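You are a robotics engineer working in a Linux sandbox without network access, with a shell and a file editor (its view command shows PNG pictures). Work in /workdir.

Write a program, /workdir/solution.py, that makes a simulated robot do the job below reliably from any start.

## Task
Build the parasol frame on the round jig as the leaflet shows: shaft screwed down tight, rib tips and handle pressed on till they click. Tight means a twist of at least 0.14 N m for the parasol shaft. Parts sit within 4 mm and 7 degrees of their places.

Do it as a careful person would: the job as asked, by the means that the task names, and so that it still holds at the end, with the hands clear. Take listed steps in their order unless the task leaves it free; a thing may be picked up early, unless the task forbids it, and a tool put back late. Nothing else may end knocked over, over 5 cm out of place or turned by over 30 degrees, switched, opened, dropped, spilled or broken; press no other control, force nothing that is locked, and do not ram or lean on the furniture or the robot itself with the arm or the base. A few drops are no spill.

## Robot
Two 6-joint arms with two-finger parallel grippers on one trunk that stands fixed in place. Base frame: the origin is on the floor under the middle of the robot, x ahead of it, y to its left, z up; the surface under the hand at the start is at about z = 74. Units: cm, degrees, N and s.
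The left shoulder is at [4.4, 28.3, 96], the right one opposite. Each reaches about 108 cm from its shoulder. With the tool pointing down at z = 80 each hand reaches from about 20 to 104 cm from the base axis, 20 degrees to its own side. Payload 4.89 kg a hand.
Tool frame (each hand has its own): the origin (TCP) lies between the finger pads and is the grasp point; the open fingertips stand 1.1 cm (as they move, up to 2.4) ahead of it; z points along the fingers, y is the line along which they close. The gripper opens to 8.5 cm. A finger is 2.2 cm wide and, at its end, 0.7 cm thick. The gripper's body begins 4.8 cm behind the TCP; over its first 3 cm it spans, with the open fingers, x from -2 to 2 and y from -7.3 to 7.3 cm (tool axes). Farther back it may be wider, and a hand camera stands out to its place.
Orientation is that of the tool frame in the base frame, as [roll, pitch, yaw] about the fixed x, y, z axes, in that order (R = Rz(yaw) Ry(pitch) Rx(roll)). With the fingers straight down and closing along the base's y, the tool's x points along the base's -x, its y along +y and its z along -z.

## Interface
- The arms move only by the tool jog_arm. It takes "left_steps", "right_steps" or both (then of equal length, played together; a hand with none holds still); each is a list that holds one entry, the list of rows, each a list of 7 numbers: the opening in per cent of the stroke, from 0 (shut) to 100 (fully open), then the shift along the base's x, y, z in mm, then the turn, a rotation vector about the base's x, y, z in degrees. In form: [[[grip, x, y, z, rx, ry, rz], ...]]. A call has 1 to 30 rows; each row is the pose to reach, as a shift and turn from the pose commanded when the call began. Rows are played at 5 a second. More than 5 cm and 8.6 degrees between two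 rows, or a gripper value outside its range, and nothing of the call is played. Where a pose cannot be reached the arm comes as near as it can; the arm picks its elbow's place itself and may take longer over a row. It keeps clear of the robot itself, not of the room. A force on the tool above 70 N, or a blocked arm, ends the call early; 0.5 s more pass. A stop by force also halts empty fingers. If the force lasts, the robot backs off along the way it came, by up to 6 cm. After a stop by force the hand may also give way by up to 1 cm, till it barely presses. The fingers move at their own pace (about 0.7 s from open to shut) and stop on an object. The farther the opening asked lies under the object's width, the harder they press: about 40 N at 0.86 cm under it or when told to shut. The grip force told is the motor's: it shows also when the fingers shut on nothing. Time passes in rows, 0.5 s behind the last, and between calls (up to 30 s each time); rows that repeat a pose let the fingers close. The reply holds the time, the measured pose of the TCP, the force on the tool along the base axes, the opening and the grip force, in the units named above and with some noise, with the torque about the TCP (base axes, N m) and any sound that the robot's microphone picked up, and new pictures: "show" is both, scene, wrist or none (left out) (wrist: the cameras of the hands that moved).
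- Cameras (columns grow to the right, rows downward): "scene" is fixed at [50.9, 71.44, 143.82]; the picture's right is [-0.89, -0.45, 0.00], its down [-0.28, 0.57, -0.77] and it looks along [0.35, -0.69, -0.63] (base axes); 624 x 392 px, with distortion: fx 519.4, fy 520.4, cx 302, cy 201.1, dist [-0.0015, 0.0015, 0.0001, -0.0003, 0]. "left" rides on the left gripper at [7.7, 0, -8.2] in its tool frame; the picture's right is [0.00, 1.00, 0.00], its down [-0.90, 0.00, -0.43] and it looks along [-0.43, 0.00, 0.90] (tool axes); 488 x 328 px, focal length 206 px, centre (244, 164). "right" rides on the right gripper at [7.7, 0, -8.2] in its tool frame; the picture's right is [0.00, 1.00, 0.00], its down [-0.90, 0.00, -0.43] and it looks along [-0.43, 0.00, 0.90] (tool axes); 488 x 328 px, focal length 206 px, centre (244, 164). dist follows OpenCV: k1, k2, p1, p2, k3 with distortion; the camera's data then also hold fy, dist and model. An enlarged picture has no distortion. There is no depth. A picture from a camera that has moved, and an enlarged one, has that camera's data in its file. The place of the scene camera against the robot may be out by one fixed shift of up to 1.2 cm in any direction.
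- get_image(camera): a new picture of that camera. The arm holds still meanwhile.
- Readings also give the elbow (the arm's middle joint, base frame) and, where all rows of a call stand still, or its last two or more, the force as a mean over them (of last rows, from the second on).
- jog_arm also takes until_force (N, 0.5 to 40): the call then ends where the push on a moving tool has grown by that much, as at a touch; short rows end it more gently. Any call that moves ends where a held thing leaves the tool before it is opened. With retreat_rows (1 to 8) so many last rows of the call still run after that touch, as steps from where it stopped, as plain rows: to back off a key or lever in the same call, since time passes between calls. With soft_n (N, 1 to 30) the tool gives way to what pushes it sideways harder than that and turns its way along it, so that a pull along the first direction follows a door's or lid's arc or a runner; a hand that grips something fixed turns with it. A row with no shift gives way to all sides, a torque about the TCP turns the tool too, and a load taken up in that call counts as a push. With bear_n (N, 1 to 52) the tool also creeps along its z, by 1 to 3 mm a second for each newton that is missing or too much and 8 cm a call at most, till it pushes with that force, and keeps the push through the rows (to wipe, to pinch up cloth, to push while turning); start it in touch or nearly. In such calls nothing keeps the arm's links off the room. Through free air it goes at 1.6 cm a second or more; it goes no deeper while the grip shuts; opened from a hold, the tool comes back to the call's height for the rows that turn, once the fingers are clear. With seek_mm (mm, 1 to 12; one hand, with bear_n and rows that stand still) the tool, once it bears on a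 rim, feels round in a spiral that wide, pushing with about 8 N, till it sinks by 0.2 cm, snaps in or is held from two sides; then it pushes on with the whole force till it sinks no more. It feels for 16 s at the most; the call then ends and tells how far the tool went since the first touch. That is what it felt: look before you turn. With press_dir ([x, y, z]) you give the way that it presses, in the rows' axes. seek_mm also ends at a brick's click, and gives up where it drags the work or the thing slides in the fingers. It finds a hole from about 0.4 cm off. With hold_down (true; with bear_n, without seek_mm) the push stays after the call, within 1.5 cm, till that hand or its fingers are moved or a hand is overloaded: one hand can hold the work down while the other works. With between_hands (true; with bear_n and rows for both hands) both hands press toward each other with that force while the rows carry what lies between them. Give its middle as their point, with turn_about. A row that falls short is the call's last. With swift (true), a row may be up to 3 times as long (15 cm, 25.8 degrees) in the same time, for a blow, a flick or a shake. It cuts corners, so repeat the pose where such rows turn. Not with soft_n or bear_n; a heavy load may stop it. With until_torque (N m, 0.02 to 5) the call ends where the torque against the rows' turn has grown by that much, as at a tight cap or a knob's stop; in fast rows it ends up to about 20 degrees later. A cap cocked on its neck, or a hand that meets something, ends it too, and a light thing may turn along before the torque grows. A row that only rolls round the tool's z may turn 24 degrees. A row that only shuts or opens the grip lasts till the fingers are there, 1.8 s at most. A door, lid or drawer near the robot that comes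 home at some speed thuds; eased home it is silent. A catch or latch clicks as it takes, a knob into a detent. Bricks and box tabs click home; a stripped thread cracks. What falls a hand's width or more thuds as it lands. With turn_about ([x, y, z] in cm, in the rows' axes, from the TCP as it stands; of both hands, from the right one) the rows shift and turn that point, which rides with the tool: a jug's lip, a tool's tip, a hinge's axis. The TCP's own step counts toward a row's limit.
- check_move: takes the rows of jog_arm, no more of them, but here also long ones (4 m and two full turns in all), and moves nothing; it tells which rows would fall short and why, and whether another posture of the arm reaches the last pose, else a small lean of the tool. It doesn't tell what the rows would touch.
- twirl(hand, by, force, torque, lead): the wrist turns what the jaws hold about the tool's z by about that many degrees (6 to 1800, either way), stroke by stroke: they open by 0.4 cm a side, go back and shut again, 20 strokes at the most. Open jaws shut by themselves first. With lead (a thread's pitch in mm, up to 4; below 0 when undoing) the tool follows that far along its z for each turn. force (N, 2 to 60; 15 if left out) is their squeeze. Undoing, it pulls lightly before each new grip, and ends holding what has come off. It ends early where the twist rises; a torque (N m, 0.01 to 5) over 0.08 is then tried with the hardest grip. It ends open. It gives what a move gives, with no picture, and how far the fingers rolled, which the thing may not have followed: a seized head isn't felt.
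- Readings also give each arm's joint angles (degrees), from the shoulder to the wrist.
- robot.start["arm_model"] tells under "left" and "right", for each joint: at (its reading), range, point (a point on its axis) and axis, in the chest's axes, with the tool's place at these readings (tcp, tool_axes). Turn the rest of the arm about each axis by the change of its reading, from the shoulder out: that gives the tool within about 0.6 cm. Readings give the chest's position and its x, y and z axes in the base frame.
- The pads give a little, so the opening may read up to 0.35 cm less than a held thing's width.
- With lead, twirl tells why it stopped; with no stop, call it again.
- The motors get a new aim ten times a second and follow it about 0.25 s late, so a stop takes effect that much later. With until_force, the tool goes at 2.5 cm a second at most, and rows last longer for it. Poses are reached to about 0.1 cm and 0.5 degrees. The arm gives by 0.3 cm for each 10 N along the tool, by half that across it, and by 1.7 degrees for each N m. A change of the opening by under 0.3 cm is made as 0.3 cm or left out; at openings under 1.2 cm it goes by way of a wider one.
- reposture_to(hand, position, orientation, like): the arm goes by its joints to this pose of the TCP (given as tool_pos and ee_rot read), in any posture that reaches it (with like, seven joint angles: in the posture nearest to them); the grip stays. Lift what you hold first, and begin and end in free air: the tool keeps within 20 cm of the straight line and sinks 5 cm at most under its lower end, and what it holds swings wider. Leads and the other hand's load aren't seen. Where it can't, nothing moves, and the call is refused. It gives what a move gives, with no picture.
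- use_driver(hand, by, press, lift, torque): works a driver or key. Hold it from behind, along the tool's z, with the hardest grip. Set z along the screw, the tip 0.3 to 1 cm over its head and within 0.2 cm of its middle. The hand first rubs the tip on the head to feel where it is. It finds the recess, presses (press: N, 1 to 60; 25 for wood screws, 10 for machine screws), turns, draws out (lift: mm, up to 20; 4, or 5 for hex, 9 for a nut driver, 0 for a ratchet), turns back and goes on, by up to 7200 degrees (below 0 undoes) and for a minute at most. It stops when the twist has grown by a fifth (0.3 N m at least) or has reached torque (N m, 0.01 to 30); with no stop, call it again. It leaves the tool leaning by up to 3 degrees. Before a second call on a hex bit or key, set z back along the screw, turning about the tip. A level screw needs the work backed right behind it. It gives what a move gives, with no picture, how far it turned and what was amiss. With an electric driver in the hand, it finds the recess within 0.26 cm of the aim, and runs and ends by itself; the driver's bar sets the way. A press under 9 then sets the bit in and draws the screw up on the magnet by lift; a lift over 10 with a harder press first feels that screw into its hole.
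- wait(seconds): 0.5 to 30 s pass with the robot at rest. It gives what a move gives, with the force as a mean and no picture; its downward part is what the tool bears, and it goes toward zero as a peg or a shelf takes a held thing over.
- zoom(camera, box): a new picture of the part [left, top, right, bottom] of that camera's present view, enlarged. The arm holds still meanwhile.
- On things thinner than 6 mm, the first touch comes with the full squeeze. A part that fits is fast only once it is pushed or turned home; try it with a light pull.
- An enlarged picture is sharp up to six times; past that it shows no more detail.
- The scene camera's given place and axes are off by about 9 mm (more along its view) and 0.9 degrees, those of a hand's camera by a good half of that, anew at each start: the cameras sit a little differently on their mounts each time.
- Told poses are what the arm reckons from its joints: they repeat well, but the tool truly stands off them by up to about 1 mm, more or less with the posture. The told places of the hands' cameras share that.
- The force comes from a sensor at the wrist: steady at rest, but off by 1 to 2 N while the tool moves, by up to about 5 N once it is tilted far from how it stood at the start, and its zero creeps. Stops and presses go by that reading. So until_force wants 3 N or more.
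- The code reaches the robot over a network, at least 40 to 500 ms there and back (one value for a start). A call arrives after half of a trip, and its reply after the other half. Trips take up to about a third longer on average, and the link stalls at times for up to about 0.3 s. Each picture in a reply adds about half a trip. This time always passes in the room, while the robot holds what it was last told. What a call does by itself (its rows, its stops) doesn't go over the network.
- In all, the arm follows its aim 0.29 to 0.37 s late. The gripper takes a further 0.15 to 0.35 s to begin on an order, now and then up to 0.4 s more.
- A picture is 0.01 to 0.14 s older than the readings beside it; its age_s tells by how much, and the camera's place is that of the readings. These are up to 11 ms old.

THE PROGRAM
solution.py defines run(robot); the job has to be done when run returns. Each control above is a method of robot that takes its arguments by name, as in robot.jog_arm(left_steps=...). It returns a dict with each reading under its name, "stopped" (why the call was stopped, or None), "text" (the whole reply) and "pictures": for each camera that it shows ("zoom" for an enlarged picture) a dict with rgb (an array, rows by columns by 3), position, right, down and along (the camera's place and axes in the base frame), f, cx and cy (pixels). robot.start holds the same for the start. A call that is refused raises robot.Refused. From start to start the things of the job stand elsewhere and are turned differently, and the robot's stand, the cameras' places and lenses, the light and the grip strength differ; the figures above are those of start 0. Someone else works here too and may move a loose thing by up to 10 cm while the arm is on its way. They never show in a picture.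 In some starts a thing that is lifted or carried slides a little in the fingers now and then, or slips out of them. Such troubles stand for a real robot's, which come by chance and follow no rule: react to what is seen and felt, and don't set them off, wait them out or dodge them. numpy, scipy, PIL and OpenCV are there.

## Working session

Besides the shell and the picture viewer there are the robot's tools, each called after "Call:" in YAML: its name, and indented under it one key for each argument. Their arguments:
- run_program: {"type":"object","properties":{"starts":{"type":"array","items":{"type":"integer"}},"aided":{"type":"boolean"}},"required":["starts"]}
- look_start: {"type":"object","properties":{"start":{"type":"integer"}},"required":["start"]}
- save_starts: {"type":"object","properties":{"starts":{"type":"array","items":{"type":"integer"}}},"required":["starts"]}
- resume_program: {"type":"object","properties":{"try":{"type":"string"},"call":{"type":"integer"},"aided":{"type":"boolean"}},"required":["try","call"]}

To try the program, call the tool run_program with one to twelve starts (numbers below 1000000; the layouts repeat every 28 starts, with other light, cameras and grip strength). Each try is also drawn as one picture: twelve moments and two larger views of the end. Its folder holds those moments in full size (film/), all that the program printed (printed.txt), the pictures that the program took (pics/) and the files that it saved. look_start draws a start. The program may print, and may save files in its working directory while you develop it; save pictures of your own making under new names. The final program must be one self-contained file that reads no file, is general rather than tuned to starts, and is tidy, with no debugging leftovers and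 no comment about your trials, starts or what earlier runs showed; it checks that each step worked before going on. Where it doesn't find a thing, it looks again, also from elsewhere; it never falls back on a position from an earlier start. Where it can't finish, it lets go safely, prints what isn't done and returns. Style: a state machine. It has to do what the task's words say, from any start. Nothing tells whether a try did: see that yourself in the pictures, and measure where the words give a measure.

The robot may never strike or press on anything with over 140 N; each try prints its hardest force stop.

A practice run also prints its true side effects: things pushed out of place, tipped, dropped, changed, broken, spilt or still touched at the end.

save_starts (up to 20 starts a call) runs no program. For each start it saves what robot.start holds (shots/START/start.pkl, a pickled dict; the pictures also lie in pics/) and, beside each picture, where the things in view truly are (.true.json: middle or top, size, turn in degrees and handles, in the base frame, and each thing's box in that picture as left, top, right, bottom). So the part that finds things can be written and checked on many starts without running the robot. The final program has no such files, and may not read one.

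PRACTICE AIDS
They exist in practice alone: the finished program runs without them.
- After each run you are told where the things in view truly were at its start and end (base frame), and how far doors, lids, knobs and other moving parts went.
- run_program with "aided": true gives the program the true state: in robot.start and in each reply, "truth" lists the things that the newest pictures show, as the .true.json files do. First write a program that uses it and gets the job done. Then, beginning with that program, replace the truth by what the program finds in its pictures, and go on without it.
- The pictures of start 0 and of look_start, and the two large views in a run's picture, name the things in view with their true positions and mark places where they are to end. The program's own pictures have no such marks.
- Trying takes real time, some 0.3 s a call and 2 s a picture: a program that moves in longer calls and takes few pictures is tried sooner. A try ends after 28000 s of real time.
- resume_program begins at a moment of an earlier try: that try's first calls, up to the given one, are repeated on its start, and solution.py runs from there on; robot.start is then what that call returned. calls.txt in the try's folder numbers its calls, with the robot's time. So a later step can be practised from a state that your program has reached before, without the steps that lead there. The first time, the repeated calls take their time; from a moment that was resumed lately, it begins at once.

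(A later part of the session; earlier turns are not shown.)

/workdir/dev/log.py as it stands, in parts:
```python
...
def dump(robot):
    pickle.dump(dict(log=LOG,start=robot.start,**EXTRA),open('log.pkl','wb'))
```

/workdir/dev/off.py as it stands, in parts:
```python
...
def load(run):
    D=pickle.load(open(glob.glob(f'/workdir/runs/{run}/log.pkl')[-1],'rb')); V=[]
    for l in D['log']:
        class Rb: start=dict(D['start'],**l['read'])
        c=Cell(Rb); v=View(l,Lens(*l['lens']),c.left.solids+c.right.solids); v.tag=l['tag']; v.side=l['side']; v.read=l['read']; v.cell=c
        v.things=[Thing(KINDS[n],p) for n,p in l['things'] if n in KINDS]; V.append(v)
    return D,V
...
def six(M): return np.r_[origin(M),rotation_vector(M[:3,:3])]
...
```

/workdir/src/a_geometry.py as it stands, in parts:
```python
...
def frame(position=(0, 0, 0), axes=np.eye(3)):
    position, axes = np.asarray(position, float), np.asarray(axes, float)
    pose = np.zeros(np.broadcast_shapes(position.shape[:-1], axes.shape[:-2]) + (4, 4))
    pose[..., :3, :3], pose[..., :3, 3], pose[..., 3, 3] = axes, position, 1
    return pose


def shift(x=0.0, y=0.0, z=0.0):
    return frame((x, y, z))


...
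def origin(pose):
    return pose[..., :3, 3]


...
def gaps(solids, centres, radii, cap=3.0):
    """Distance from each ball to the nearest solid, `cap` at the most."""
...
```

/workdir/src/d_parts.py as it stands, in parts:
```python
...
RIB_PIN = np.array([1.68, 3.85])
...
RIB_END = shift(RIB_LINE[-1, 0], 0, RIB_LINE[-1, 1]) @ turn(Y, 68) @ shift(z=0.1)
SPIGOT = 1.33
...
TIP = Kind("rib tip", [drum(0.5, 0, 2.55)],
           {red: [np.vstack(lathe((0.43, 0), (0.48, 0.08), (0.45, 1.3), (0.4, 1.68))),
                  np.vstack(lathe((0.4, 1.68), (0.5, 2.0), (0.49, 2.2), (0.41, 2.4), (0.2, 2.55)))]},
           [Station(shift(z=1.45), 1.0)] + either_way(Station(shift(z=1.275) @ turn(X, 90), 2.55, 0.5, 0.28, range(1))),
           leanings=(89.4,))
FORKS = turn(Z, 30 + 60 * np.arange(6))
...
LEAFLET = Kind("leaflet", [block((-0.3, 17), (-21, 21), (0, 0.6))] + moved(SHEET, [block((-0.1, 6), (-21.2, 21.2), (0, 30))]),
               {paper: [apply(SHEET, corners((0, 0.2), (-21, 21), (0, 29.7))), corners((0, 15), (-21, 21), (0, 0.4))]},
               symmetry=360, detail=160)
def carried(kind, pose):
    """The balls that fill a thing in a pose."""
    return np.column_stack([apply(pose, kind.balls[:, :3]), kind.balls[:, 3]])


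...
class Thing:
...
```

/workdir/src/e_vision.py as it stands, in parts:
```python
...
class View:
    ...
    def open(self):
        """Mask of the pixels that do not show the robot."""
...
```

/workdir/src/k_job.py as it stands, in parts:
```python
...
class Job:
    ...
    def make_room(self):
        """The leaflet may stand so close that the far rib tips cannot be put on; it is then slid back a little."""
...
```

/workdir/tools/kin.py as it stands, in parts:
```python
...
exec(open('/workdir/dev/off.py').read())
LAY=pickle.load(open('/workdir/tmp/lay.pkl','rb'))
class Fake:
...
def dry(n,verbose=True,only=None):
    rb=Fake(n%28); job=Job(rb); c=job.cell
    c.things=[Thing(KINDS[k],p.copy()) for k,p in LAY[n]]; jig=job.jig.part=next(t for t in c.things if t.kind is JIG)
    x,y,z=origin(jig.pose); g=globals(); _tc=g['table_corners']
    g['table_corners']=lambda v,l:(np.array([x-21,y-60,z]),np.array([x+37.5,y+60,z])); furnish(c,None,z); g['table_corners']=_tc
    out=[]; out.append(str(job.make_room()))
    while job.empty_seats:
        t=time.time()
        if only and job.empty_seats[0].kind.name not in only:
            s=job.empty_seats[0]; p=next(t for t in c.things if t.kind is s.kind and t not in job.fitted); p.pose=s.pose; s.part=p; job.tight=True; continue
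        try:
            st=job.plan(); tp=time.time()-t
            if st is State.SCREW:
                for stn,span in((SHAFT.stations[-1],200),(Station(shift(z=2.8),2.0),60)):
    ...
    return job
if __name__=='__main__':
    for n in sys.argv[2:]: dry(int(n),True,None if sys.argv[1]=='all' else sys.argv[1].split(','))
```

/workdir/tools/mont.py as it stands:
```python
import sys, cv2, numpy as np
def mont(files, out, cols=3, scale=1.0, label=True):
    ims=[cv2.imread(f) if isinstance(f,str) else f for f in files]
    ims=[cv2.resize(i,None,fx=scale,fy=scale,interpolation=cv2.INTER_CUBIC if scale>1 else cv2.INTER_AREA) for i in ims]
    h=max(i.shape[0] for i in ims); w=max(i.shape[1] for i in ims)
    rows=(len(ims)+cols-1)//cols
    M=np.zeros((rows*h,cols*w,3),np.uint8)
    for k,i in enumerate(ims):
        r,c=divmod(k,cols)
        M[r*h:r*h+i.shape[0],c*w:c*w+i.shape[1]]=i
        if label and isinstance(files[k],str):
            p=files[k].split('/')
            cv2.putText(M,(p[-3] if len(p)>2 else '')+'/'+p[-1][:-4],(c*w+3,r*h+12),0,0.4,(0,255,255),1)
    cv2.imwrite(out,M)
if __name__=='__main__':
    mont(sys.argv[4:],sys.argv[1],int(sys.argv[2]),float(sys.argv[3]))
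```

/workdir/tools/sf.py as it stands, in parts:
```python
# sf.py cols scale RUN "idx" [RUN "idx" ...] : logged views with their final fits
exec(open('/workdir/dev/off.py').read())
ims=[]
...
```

View /workdir/tmp/m.png

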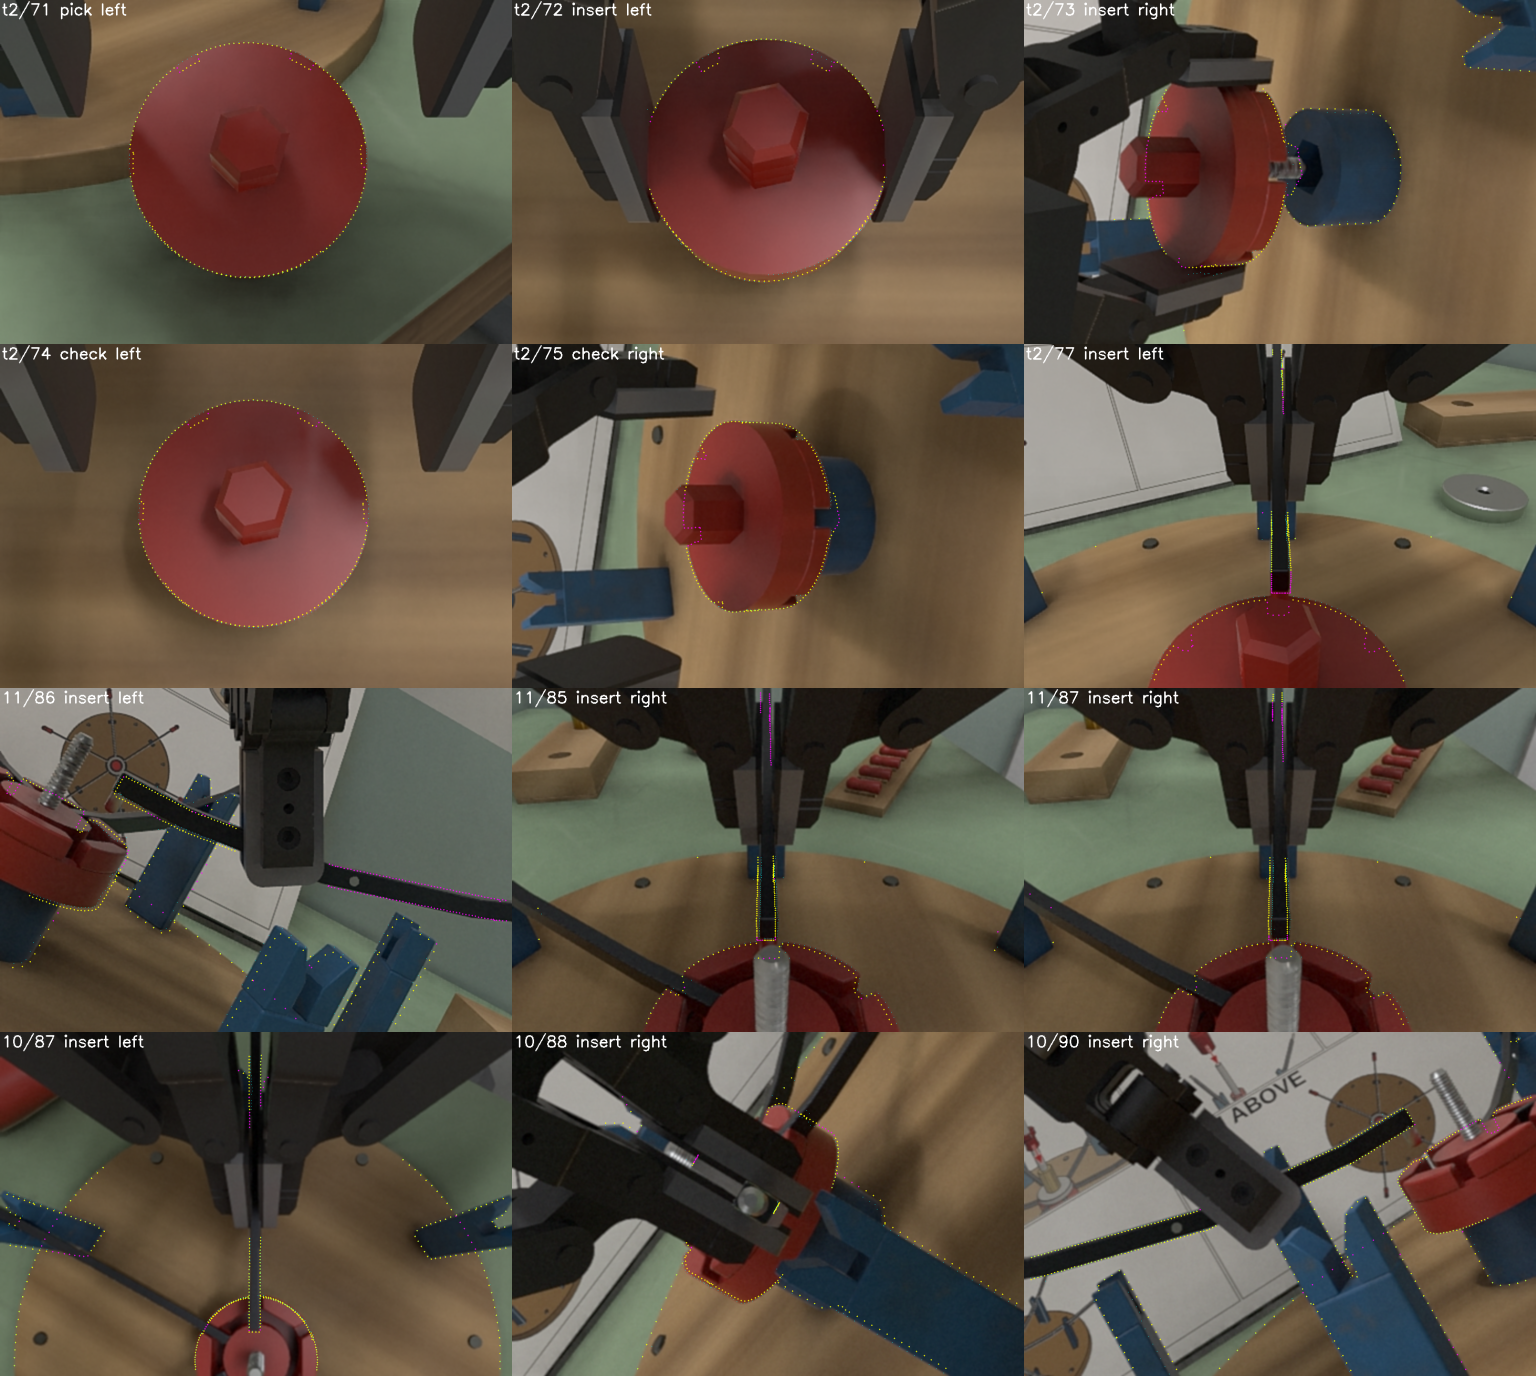

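```bash
cd /workdir && cat > tools/st.py <<'E'
import sys,re,glob,numpy as np
from collections import defaultdict
sup=defaultdict(list); tries=defaultdict(list)
for f in sorted(glob.glob(f'/workdir/runs/{sys.argv[1]}*/trace.txt')):
    n=f.split('/')[-2].split('start')[1]; txt=open(f).read(); out=[]
    for b in re.split(r'\n(?=[A-Z_]+ call)',txt):
        st,call=b.split()[0],b.split()[2]
        F=[(m[0],float(m[1]),np.array(m[3].split(),float)) for m in re.findall(r'fit (.*?) sup (\S+) seen (\S+) d \[(.*?)\]',b)]
        if not F: continue
        k=F[0][0]; H=[x for x in F if x[0]==k]
        if st=='INSERT':
            h=H[:2]; sup[st,k].append(max(x[1] for x in h)); d=h[-1][2]; t=len(re.findall(r' uf .*stopped',b)); tries[k].append(t)
            if np.abs(d[:3]).max()>.25 or np.abs(d[3:]).max()>3.5 or t>2: out.append(f'{k}@{call} {h[0][1]}/{h[-1][1]} {d.round(1).tolist()} stops{t}')
        elif st in('CHECK','PICK'): sup[st,k].append(max(x[1] for x in H))
    if out: print(n,' | '.join(out).replace(',',''))
for k,v in sorted(sup.items()): print(k,np.sort(v)[:4],np.median(v).round(2))
E
python3 tools/st.py 018
```

```text
1 crown@92 0.83/0.83 [-0.1 -0.0 -0.0 -0.3 0.3 -0.1] stops4 | rib@144 0.86/0.85 [-0.1 0.0 0.0 -0.0 0.2 -0.0] stops3 | rib@173 0.89/0.89 [0.0 -0.0 0.0 -0.1 0.1 0.0] stops3 | rib@215 0.67/0.68 [0.0 0.0 0.0 0.0 -0.2 -0.1] stops4 | rib@243 0.59/0.59 [-0.0 0.0 0.0 -0.0 -0.2 -0.1] stops3
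10 rib@230 0.87/0.86 [-0.0 -0.0 -0.0 0.0 0.2 -0.2] stops4 | rib@266 0.77/0.75 [-0.0 -0.0 -0.0 0.0 -1.0 -0.1] stops6 | rib@300 0.42/0.58 [-0.0 0.0 -0.0 -0.0 2.2 0.0] stops6 | runner@484 0.89/0.95 [-0.3 0.0 0.1 0.1 -0.5 0.1] stops1
11 crown@119 0.77/0.77 [-0.1 -0.1 -0.0 -0.6 0.0 0.1] stops4 | rib@170 0.78/0.78 [-0.1 -0.0 0.2 -0.1 2.3 0.2] stops3
12 rib@131 0.89/0.9 [-0.0 0.0 0.0 0.1 0.4 0.1] stops4 | rib@161 0.81/0.82 [-0.1 -0.0 0.1 0.2 0.2 0.1] stops3 | rib@186 0.68/0.69 [0.0 -0.0 0.1 0.1 0.1 0.1] stops6
13 rib@166 0.7/0.69 [-0.0 -0.1 -0.1 -0.0 0.1 0.1] stops4 | rib@199 0.86/0.87 [-0.0 -0.1 -0.1 -0.1 0.0 0.4] stops3 | rib@225 0.45/0.78 [-0.1 0.0 0.1 -0.0 4.6 -0.0] stops0 | rib@267 0.73/0.74 [0.0 -0.0 -0.0 -0.0 0.1 -0.0] stops3
2 rib@180 0.78/0.79 [-0.1 -0.0 0.0 -0.0 0.2 0.1] stops7 | rib@217 0.67/0.66 [-0.0 0.0 0.0 -0.0 0.5 0.0] stops7 | rib@249 0.8/0.82 [-0.1 -0.0 0.1 0.0 0.6 0.0] stops7 | rib@284 0.78/0.78 [0.1 -0.0 0.0 0.0 0.4 -0.1] stops7 | rib@321 0.79/0.81 [-0.0 0.0 0.1 -0.0 1.4 -0.1] stops7 | rib@352 0.79/0.77 [-0.1 0.1 0.1 0.1 0.7 -0.2] stops7 | rib@387 0.79/0.79 [0.0 0.0 0.1 -0.0 1.6 0.0] stops7
3 rib@182 0.79/0.8 [-0.1 0.0 0.0 0.0 0.5 -0.0] stops4 | rib@252 0.84/0.85 [-0.0 -0.0 0.0 0.1 0.2 -0.1] stops3 | rib@277 0.66/0.67 [-0.1 0.0 0.0 0.0 0.2 -0.0] stops6 | rib@313 0.9/0.9 [-0.1 -0.0 0.0 0.0 0.4 -0.1] stops4
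4 rib@142 0.84/0.84 [-0.0 -0.1 -0.1 -0.0 0.3 0.1] stops4 | rib@214 0.89/0.88 [-0.0 0.1 -0.1 -0.0 0.2 0.0] stops3
5 rib@186 0.88/0.89 [-0.1 -0.0 0.0 0.0 0.4 0.0] stops4 | rib@238 0.64/0.64 [-0.1 0.0 0.0 -0.2 -0.4 0.0] stops3 | rib@262 0.82/0.81 [0.0 0.0 0.1 -0.1 0.4 0.1] stops3 | rib tip@664 0.93/0.92 [-0.4 -0.0 -0.1 -0.0 1.9 0.0] stops4 | rib tip@732 0.63/0.97 [0.4 -0.0 0.0 -0.0 -3.1 0.0] stops1
6 rib@123 0.88/0.88 [-0.0 0.0 0.0 -0.1 0.3 0.0] stops3 | rib@167 0.7/0.7 [-0.0 0.0 -0.0 -0.1 0.0 0.1] stops3
7 rib@111 0.83/0.84 [-0.0 0.0 0.0 0.1 0.1 0.0] stops3 | rib@155 0.51/0.91 [-0.0 0.0 0.2 0.1 5.4 0.1] stops1 | rib@195 0.52/0.54 [0.3 -0.0 -0.1 0.0 -1.4 0.0] stops7 | rib@230 0.62/0.62 [0.1 -0.0 -0.0 0.1 -0.0 -0.1] stops6 | rib@267 0.85/0.88 [0.0 -0.0 0.2 -0.1 3.5 -0.1] stops1 | rib tip@512 0.96/0.97 [-0.3 -0.0 0.1 -0.0 0.8 0.0] stops1 | rib tip@557 0.88/0.92 [-0.4 0.0 0.0 -0.1 0.0 0.0] stops1
8 rib@144 0.79/0.8 [-0.1 0.0 0.0 -0.2 0.0 0.1] stops6 | rib@221 0.85/0.85 [-0.0 -0.0 0.0 -0.0 0.5 -0.0] stops4 | rib@251 0.63/0.63 [-0.1 -0.0 0.0 -0.0 0.2 -0.1] stops6 | handle@483 0.79/0.88 [-0.1 -0.0 0.4 -0.1 0.6 0.0] stops1 | rib tip@537 0.9/0.89 [0.1 -0.0 0.0 0.2 -0.4 0.0] stops4
('CHECK', 'crown') [0.82 0.84 0.84 0.85] 0.86
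('CHECK', 'handle') [0.93 0.94 0.94 0.94] 0.94
('CHECK', 'keeper disc') [0.78 0.79 0.81 0.85] 0.86
('CHECK', 'rib') [0.67 0.7  0.71 0.71] 0.83
('CHECK', 'rib tip') [0.9  0.91 0.93 0.94] 0.97
('CHECK', 'runner') [0.86 0.9  0.91 0.92] 0.92
('CHECK', 'shaft') [0.65 0.77 0.79 0.79] 0.79
('INSERT', 'crown') [0.65 0.73 0.77 0.8 ] 0.82
('INSERT', 'handle') [0.88 0.89 0.93 0.93] 0.94
('INSERT', 'keeper disc') [0.61 0.63 0.65 0.65] 0.66
('INSERT', 'rib') [0.45 0.46 0.47 0.47] 0.8
('INSERT', 'rib tip') [0.78 0.81 0.82 0.84] 0.92
('INSERT', 'runner') [0.88 0.9  0.9  0.92] 0.92
('INSERT', 'shaft') [0.68 0.7  0.71 0.73] 0.75
('PICK', 'crown') [0.   0.4  0.79 0.84] 0.87
('PICK', 'handle') [0.82 0.93 0.93 0.94] 0.94
('PICK', 'keeper disc') [0.91 0.94 0.95 0.95] 0.96
('PICK', 'rib') [0.85 0.89 0.89 0.89] 0.94
('PICK', 'rib tip') [0.38 0.86 0.87 0.89] 0.99
('PICK', 'runner') [0.   0.77 0.78 0.78] 0.86
('PICK', 'shaft') [0.72 0.75 0.77 0.78] 0.8
```

```bash
cd /workdir && tools/tr 018_start1 97 120 | grep -E 'uf|CHECK' | cut -c1-75; python3 - <<'E'
exec(open('/workdir/dev/off.py').read())
LAY=pickle.load(open('/workdir/tmp/lay.pkl','rb'))
for f in glob.glob('/workdir/runs/018*/log.pkl'):
    n=int(f.split('start')[1].split('/')[0]); D=pickle.load(open(f,'rb')); S=D['snaps']; s=S[min(S)]
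    new=[(k,np.array(p)) for k,p in s['things']]
    if n in LAY: print('  pushed',n,six(inv(dict(LAY[n])['leaflet'])@dict(new)['leaflet'])[[0,1,5]])
    else: LAY[n]=new
    L=dict(new); lf=Thing(LEAFLET,L['leaflet']); j=L['jig']
    print(n,origin(j),six(inv(frame(origin(j)))@lf.pose)[[0,1,5]],[round(float(gaps(lf.solids,c[:,:3],c[:,3],cap=20).min()),1) for f in FORKS for c in [carried(TIP,j@f@shift(RIB_PIN[0],0,RIB_PIN[1])@RIB_END@shift(z=SPIGOT))] if (j@f)[0,0]>.5],open(f.replace('log.pkl','trace.txt')).read().count('SURVEY'))
pickle.dump(LAY,open('/workdir/tmp/lay.pkl','wb'))
E
tools/tr 018_start2 84 86 | cut -c1-100
```

```text
 99 r 23 uf [82.14 -3.97 80.3] F [.6 1.0 -.2] w 5.16 38.5 stopped in row 13
 100 r 5 uf [82.16 -4.07 81.61] F [.1 -.2 -.6] w 5.16 38.4
 103 r 23 uf [82.16 -3.95 80.12] F [.7 .9 .1] w 5.16 39.4 stopped in row 15
 104 r 6 uf [82.16 -3.97 81.65] F [.3 -.1 -.6] w 5.16 39.6
 106 r 23 uf [82.26 -4.03 80.82] F [-.7 2.0 1.1] w 5.16 39.0 stopped in row
 107 r 4 uf [82.22 -4.18 81.58] F [.4 -.3 -.7] w 5.16 39.2
 112 r 24 uf [82.22 -3.91 79.29] F [-1.0 -.5 3.8] w 5.16 38.8
 113 r 6 uf [82.21 -3.89 79.28] F [.1 -.1 1.1] w 5.16 38.8 stopped in row 4
CHECK call 113 t 282.8
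7 [87.31  1.07 74.02] [15.44  5.78  2.4 ] [2.5, 1.8] 2
3 [82.23  0.92 74.01] [16.41  2.24  4.11] [2.3, 3.6] 3
2 [82.2  -8.96 73.89] [18.   -0.95 -1.21] [4.0, 4.4] 3
4 [92.25 -3.98 73.99] [15.2   0.54  6.57] [2.8, 0.8] 9
10 [87.23 -9.04 73.99] [17.01  9.32  5.2 ] [3.3, 4.9] 3
  pushed 5 [ 2.58 -0.01 -0.03]
5 [82.3  -9.03 73.96] [18.79  5.36 -4.14] [3.8, 5.2] 2
  pushed 13 [ 2.95 -0.03  0.1 ]
13 [87.17  0.95 73.96] [16.11 10.81  1.93] [3.1, 2.5] 2
6 [82.21 -8.95 73.98] [15.67  8.84  2.31] [2.8, 2.2] 1
  pushed 11 [ 2.82 -0.   -0.04]
11 [ 87.15 -14.05  73.92] [17.09  7.51  4.12] [3.2, 4.5] 2
1 [82.16 -4.03 73.99] [16.82 -5.94 -0.53] [3.3, 3.1] 1
12 [82.19 -3.94 73.92] [15.33 -5.84 -1.06] [1.8, 2.1] 1
  pushed 8 [ 3.13 -0.83  0.99]
8 [87.25  1.04 73.99] [17.25 -6.95  3.79] [3.7, 2.5] 3
 84 r 21 [96.62 -9.84 83.07] F [-2.1 1.7 -1.0] w .96 .0
 85 r 24 uf [102.01 -9.98 83.37] F [-4.7 1.1 2.8] w .99 .3
 86 r 6 [96.69 -9.93 82.84] F [-1.9 2.6 -.9] w .96 .0
SURVEY call 86 t 249.3
```

```bash
cd /workdir && cat > tmp/t1.py <<'E'
exec(open('/workdir/tools/kin.py').read().split("if __name__")[0].replace("out.append(str(job.make_room()))","0"))
_l=linear_sum_assignment
def linear_sum_assignment(c): print(c.round().astype(int).T.tolist()); return _l(c)
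dry(4,True,only=['rib','keeper disc','shaft','runner','handle','rib tip'])
E
python3 tmp/t1.py | cut -c1-200 | tr -d ,
```

```text
[[7 7 7 7 7 7] [50 50 16 50 50 50] [15 15 15 15 15 15] [50 50 12 15 50 16] [50 13 9 10 11 10] [6 5 5 5 5 5]]
[[50 50 50 50 50] [15 15 15 15 15] [50 50 15 50 16] [50 13 10 11 10] [6 5 5 5 5]]
[[50 50 50 50] [15 15 15 15] [50 15 50 16] [50 10 11 10]]
[[50 50 50] [15 15 15] [50 15 16]]
[[50 50] [15 15]]
[[50]]
== 4 t=200 calls=69 legs=6
rib   l st2 c0.8 lean 40>40 [79. 20.]>seat -30 p2.0s h15 d29 y20 ax70 hid0.0 2.7s
rib   l st3 c0.0 lean 10>10 [85. 31.]>seat 150 p0.9s h13 d29 y20 ax70 hid0.0 1.7s
rib   l st4 c0.4 lean 10>10 [83. 28.]>seat -150 p0.7s h14 d29 y90 ax82 hid0.0 1.5s
rib   l st0 c1.5 lean 20>20 [82. 26.]>seat 90 p0.5s h13 d29 y17 ax82 hid0.0 1.3s
rib   l st3 c1.5 lean 50>50 [80. 23.]>seat -90 p0.2s h16 d22 y8 ax82 hid0.0 1.2s
TROUBLE no grasp brings the rib to its place
```

```bash
cd /workdir && wc -l src/*.py && cat src/a_*.py src/b_*.py src/c_*.py
```

```text
  204 src/a_geometry.py
   87 src/b_robot_model.py
   49 src/c_colours.py
  150 src/d_parts.py
  199 src/e_vision.py
  129 src/f_finding.py
  264 src/g_motion.py
   77 src/h_survey.py
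  167 src/i_planning.py
  221 src/j_handling.py
  235 src/k_job.py
 1782 total
"""Builds the parasol frame on its jig. Units: cm, degrees, N; poses are 4x4 matrices in the base frame."""
import itertools
from dataclasses import dataclass, field
from enum import Enum, auto
from functools import cached_property, lru_cache
from typing import NamedTuple

import cv2
import numpy as np
from numpy.linalg import inv, norm
from scipy.optimize import linear_sum_assignment
from scipy.sparse.csgraph import dijkstra
from scipy.spatial.transform import Rotation


class Trouble(Exception):
    """A step did not work; the message says what was seen or felt."""


# ---------------------------------------------------------------- geometry

X, Y, Z = np.eye(3)


def frame(position=(0, 0, 0), axes=np.eye(3)):
    position, axes = np.asarray(position, float), np.asarray(axes, float)
    pose = np.zeros(np.broadcast_shapes(position.shape[:-1], axes.shape[:-2]) + (4, 4))
    pose[..., :3, :3], pose[..., :3, 3], pose[..., 3, 3] = axes, position, 1
    return pose


def shift(x=0.0, y=0.0, z=0.0):
    return frame((x, y, z))


def turn(axis, degrees):
    return frame(axes=Rotation.from_rotvec(np.multiply.outer(degrees, axis), degrees=True).as_matrix())


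def twist(six):
    """Pose from a shift and a rotation vector."""
    return frame(six[:3], cv2.Rodrigues(np.radians(six[3:6]))[0])


def rotation_vector(axes):
    return Rotation.from_matrix(axes).as_rotvec(degrees=True)


def origin(pose):
    return pose[..., :3, 3]


def heading(vector):
    return np.degrees(np.arctan2(vector[1], vector[0]))


def unit(vectors):
    return vectors / np.maximum(norm(vectors, axis=-1, keepdims=True), 1e-9)


def angle_between(a, b):
    return np.degrees(np.arccos(np.clip((unit(a) * unit(b)).sum(-1), -1, 1)))


def lean(poses):
    """How far a tool or camera points away from straight down."""
    return angle_between(poses[..., :3, 2], -Z)


def apply(pose, points):
    points = np.asarray(points, float)
    if points.ndim == 1:
        return pose[..., :3, :3] @ points + origin(pose)
    return points @ np.swapaxes(pose[..., :3, :3], -1, -2) + pose[..., None, :3, 3]


def difference(target, pose):
    """Shift and rotation vector, in base axes, that lead from pose to target."""
    return origin(target) - origin(pose), rotation_vector(target[..., :3, :3] @ np.swapaxes(pose[..., :3, :3], -1, -2))


def about(point, motion):
    """The motion carried out round a point instead of round the origin."""
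    return frame(point) @ motion @ frame(-np.asarray(point, float))


class Solid(NamedTuple):
    """A box whose upright edges are rounded outward by `radius`; with no width of its own it is a cylinder."""
    pose: np.ndarray
    half: np.ndarray
    radius: float

    @property
    def extent(self):
        return self.half + [self.radius, self.radius, 0]


def block(xs, ys, zs):
    bounds = np.array([xs, ys, zs], float)
    return Solid(frame(bounds.mean(1)), np.ptp(bounds, axis=1) / 2, 0.0)


def drum(radius, bottom, top):
    return Solid(shift(z=(bottom + top) / 2), np.array([0, 0, (top - bottom) / 2]), radius)


def capsule(a, b, radius):
    """A cylinder that holds all points within `radius` of the line from a to b."""
    axes = Rotation.align_vectors(b - a, Z)[0].as_matrix()
    return Solid(frame((a + b) / 2, axes), np.array([0, 0, norm(b - a) / 2 + radius]), radius)


def beam(a, b, width, height):
    """A bar between two points of the x-z plane."""
    a, b = np.array([a[0], 0, a[1]]), np.array([b[0], 0, b[1]])
    pose = frame((a + b) / 2) @ turn(Y, -heading((b - a)[[0, 2]]))
    return Solid(pose, np.array([norm(b - a), width, height]) / 2, 0.0)


def moved(pose, solids):
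    return [solid._replace(pose=pose @ solid.pose) for solid in solids]


def grown(solids, margin):
    return [Solid(solid.pose, solid.half + margin * Z, solid.radius + margin) for solid in solids]


def corners(xs, ys, zs):
    return np.array(list(itertools.product(xs, ys, zs)), float)


def ring(radius, height, count=48):
    angles = np.arange(count) * 2 * np.pi / count
    return np.stack([radius * np.cos(angles), radius * np.sin(angles), np.full(count, float(height))], 1)


def lathe(*profile, count=48):
    """Convex slices of a turned body, from (radius, height) pairs."""
    return [np.vstack([ring(*a, count), ring(*b, count)]) for a, b in zip(profile, profile[1:])]


def vertices(solid):
    if solid.radius:
        return apply(solid.pose, lathe((solid.radius, -solid.half[2]), (solid.radius, solid.half[2]), count=16)[0])
    return apply(solid.pose, corners(*zip(-solid.half, solid.half)))


def balls(solids):
    """Rows of (x, y, z, radius) that fill the solids."""
    rows = []
    for solid in solids:
        radius = solid.extent.min()
        spans = solid.extent - radius
        centres = corners(*(np.linspace(-s, s, int(np.ceil(1.2 * s / radius)) + 1) for s in spans))
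        if solid.radius > radius:
            centres = ring(spans[0], 0, int(np.ceil(4 * spans[0] / radius)) + 3)
        rows += [(*centre, radius) for centre in apply(solid.pose, centres)]
        if not solid.radius:
            rows += [(*corner, 0.0) for corner in vertices(solid)]
    return np.array(rows)


def gaps(solids, centres, radii, cap=3.0):
    """Distance from each ball to the nearest solid, `cap` at the most."""
    points = centres.reshape(-1, 3).astype(np.float32)
    radii = np.broadcast_to(radii, centres.shape[:-1]).ravel().astype(np.float32)
    order = np.argsort(points[:, 2] - radii)
    points, radii = points[order], radii[order]
    bottoms = points[:, 2] - radii - cap
    low = np.minimum.accumulate(points - radii[:, None]) - cap
    high = np.maximum.accumulate(points + radii[:, None]) + cap
    nearest = np.full(len(points), cap, np.float32)
    for solid in solids:
        axes, middle = solid.pose[:3, :3].astype(np.float32), origin(solid.pose).astype(np.float32)
        size = np.abs(axes) @ solid.extent
        n = np.searchsorted(bottoms, np.float32(middle[2] + size[2]))
        if n == 0 or (middle + size < low[n - 1]).any() or (middle - size > high[n - 1]).any():
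            continue
        x, y, z = np.abs(axes.T @ (points[:n] - middle).T) - solid.half[:, None].astype(np.float32)
        flat = np.hypot(np.maximum(x, 0), np.maximum(y, 0)) + np.minimum(np.maximum(x, y), 0) - solid.radius
        full = np.hypot(np.maximum(flat, 0), np.maximum(z, 0)) + np.minimum(np.maximum(flat, z), 0)
        nearest[:n] = np.minimum(nearest[:n], full - radii[:n])
    result = np.empty_like(nearest)
    result[order] = nearest
    return result.reshape(centres.shape[:-1])


def hidden(solids, eyes, points, margin=0.0):
    """Whether a solid, grown by `margin`, lies on the line from each eye to its point."""
    eyes, points = np.broadcast_arrays(eyes, points)
    result = np.zeros(points.shape[:-1], bool)
    for solid in solids:
        start = (eyes - origin(solid.pose)) @ solid.pose[:3, :3]
        way = (points - eyes) @ solid.pose[:3, :3] + 1e-9
        middle, spread = -start / way, (solid.extent + margin) / np.abs(way)
        enter, leave = np.maximum((middle - spread).max(-1), 0), np.minimum((middle + spread).min(-1), 1)
        if solid.radius:
            speed = (way[..., :2] ** 2).sum(-1)
            closest = -(start[..., :2] * way[..., :2]).sum(-1) / speed
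            room = closest ** 2 - ((start[..., :2] ** 2).sum(-1) - (solid.radius + margin) ** 2) / speed
            chord = np.sqrt(np.maximum(room, 0))
            enter, leave = np.maximum(enter, closest - chord), np.minimum(leave, closest + chord)
        result |= enter < leave
    return result
# ---------------------------------------------------------------- model of the arms

UPPER_ARM, FOREARM, WRIST_SIDE, WRIST_AHEAD, HAND_LENGTH = 42.5, 39.2, 13.4, 10.0, 24.2
JOINT_LOW = np.array([-100, -50, 7, -62, 14, -171.0])
JOINT_HIGH = np.array([100, 108, 150, 268, 166, 171.0])
JOINT_LEVER = np.array([1.4, 1.4, 0.8, 0.45, 0.42, 0.2])
STROKE = 8.5
DOWN = frame(axes=np.diag([-1.0, 1, -1]))


def shoulder(sign):
    """Where the first two joints meet; `sign` is +1 for the right arm and -1 for the left."""
    return np.array([6.0, -42.0 * sign, 96.0])


def forward(sign, joints):
    """Tool poses, and the links as (end, end, radius), for rows of joint angles."""
    q = np.moveaxis(np.radians(joints), -1, 0)[..., None]
    outward = X * np.cos(q[0]) + Y * np.sin(sign * q[0])
    inward = sign * np.cross(Z, outward)

    def leaning(angle):
        return outward * np.sin(angle) + Z * np.cos(angle)

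    pitch = q[1] + q[2] - q[3] + np.pi / 2
    ahead = leaning(pitch)
    z = leaning(pitch + np.pi / 2) * np.sin(q[4]) + inward * np.cos(q[4])
    x = -ahead * np.cos(q[5]) - np.cross(z, ahead) * np.sin(sign * q[5])
    elbow = shoulder(sign) + UPPER_ARM * leaning(q[1])
    wrist = elbow + FOREARM * leaning(q[1] + q[2])
    knuckle = wrist + WRIST_SIDE * inward
    pose = frame(knuckle + WRIST_AHEAD * ahead + HAND_LENGTH * z, np.stack([x, np.cross(z, x), z], -1))
    return pose, [(shoulder(sign) + 13.8 * inward, elbow + 13.8 * inward, 7.0), (elbow, elbow + 14 * inward, 7.5),
                  (elbow, wrist, 5.2), (wrist - 2 * inward, knuckle, 5.0),
                  (knuckle - 2.2 * ahead, knuckle + WRIST_AHEAD * ahead, 4.8)]


def inverse(sign, poses):
    """Joint angles with the elbow up for tool poses; NaN where a pose is out of reach."""
    x, z = poses[..., :3, 0], poses[..., :3, 2]
    flange = origin(poses) - HAND_LENGTH * z - shoulder(sign)
    with np.errstate(invalid="ignore", divide="ignore"):
        pan = np.arctan2(flange[..., 1], flange[..., 0]) - sign * np.arcsin(WRIST_SIDE / norm(flange[..., :2], axis=-1))
        outward = np.stack([np.cos(pan), np.sin(pan), 0 * pan], -1)
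        across = np.cross(Z, outward)
        ahead = unit(np.cross(z, across))
        wrist = flange - WRIST_AHEAD * ahead
        far, up = (wrist * outward).sum(-1), wrist[..., 2]
        bend = np.arccos((far ** 2 + up ** 2 - UPPER_ARM ** 2 - FOREARM ** 2) / (2 * UPPER_ARM * FOREARM))
        lift = np.arctan2(far, up) - np.arctan2(FOREARM * np.sin(bend), UPPER_ARM + FOREARM * np.cos(bend))
        pitch = lift + bend + np.pi / 2 - np.arctan2((ahead * outward).sum(-1), ahead[..., 2])
        swing = np.arccos(sign * (z * across).sum(-1))
        roll = sign * np.arctan2(-(x * np.cross(z, ahead)).sum(-1), -(x * ahead).sum(-1))
        joints = np.degrees(np.stack([sign * pan, lift, bend, pitch, swing, roll], -1))
        allowed = ((joints > JOINT_LOW) & (joints < JOINT_HIGH)).all(-1, keepdims=True)
    return np.where(allowed, joints, np.nan)


def strain(joints):
    """Cost of a posture, rising toward the ends of the joints' ranges; infinite out of reach."""
    room = np.minimum(joints - JOINT_LOW, JOINT_HIGH - joints)
    cost = (np.maximum(1 - room / [20, 20, 32, 25, 35, 15], 0) ** 2) @ [3, 3, 6, 3, 3, 3]
    return np.nan_to_num(cost, nan=np.inf)


def fingertip(width):
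    """How far the fingertips stand ahead of the TCP at an opening."""
    return np.sqrt(5.75 ** 2 - (width / 2 - 0.55) ** 2) - 3.35


def hand_solids(width):
    """The hand in the tool frame; the first two solids are the pads."""
    tip, face = fingertip(width), width / 2
    finger = [block((-1.1, 1.1), (face, face + 0.7), (tip - 3.75, tip)),
              block((-0.75, 0.75), (face + 0.4, face + 1.3), (tip - 3.75, tip - 0.6)),
              block((-1.95, 1.95), (face + 0.3, face + 3.1), (tip - 6.2, tip - 3.75)),
              block((-1.6, 1.6), (3.0, 6.3 + face / 4.25), (-9.0, -4.8))]
    body = [block((-2, 2), (-4.2, 4.2), (-10, -4.8)), drum(4.0, -31.0, -8.5), block((-5.5, -3), (-1.7, 1.7), (-12, -8)),
            beam((3.5, -12.0), (9.6, -9.0), 3.0, 2.4)]
    return [half for solid in finger for half in (solid, *moved(turn(Z, 180), [solid]))] + body


@lru_cache(maxsize=None)
def hand_balls(width):
    """Balls that fill the hand, with a margin round all but the fingers' ends."""
    solids = hand_solids(width)
    return np.vstack([balls(solids[:4]), balls(solids[4:]) + [0, 0, 0, 0.45]])
# ---------------------------------------------------------------- colours
# Each function tells, from 0 to 1, how well balanced (r, g, b) values fit a material.

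TABLE_COLOUR = np.array([98.0, 115.0, 89.0])


def ramp(value, zero, one):
    return np.clip((value - zero) / (one - zero), 0, 1)


def red(r, g, b):
    return ramp(r / np.maximum(g, b), 1.2, 1.6) * ramp((r - g) / np.maximum(r - b, 1), 0.62, 0.8)


def blue(r, g, b):
    return ramp(b / r, 1.2, 1.6) * ramp(b / g, 1.0, 1.2)


def green(r, g, b):
    return ramp(g / r, 1.03, 1.11) * ramp(b / g, 0.91, 0.84)


def wood(r, g, b):
    return ramp(r / g, 1.03, 1.17) * ramp(b / g, 0.92, 0.82) * ramp(b / g, 0.35, 0.5) * (1 - red(r, g, b))


def brass(r, g, b):
    return ramp(b / g, 0.55, 0.42) * ramp(r / g, 1.7, 1.45) * ramp(g, 20, 35)


def steel(r, g, b):
    return ramp(b / g, 0.82, 0.9) * ramp(np.abs(r / g - 1), 0.2, 0.12) * ramp(g, 35, 55)


def mirror(r, g, b):
    """Polished steel, seen from above. From the side it shows what is round it, and only contrast tells its edges."""
    return steel(r, g, b)


def paper(r, g, b):
    return ramp(r / g, 0.92, 0.98) * ramp(b / g, 0.8, 0.88) * ramp(g, 35, 55)


def black(r, g, b):
    return ramp(g, 105, 75) * ramp((b + 20) / (np.maximum(r, g) + 20), 0.82, 0.9) * ramp(b / r, 1.55, 1.3)


def likeness(material, colours):
    return material(*np.moveaxis(colours + 3, -1, 0))
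```

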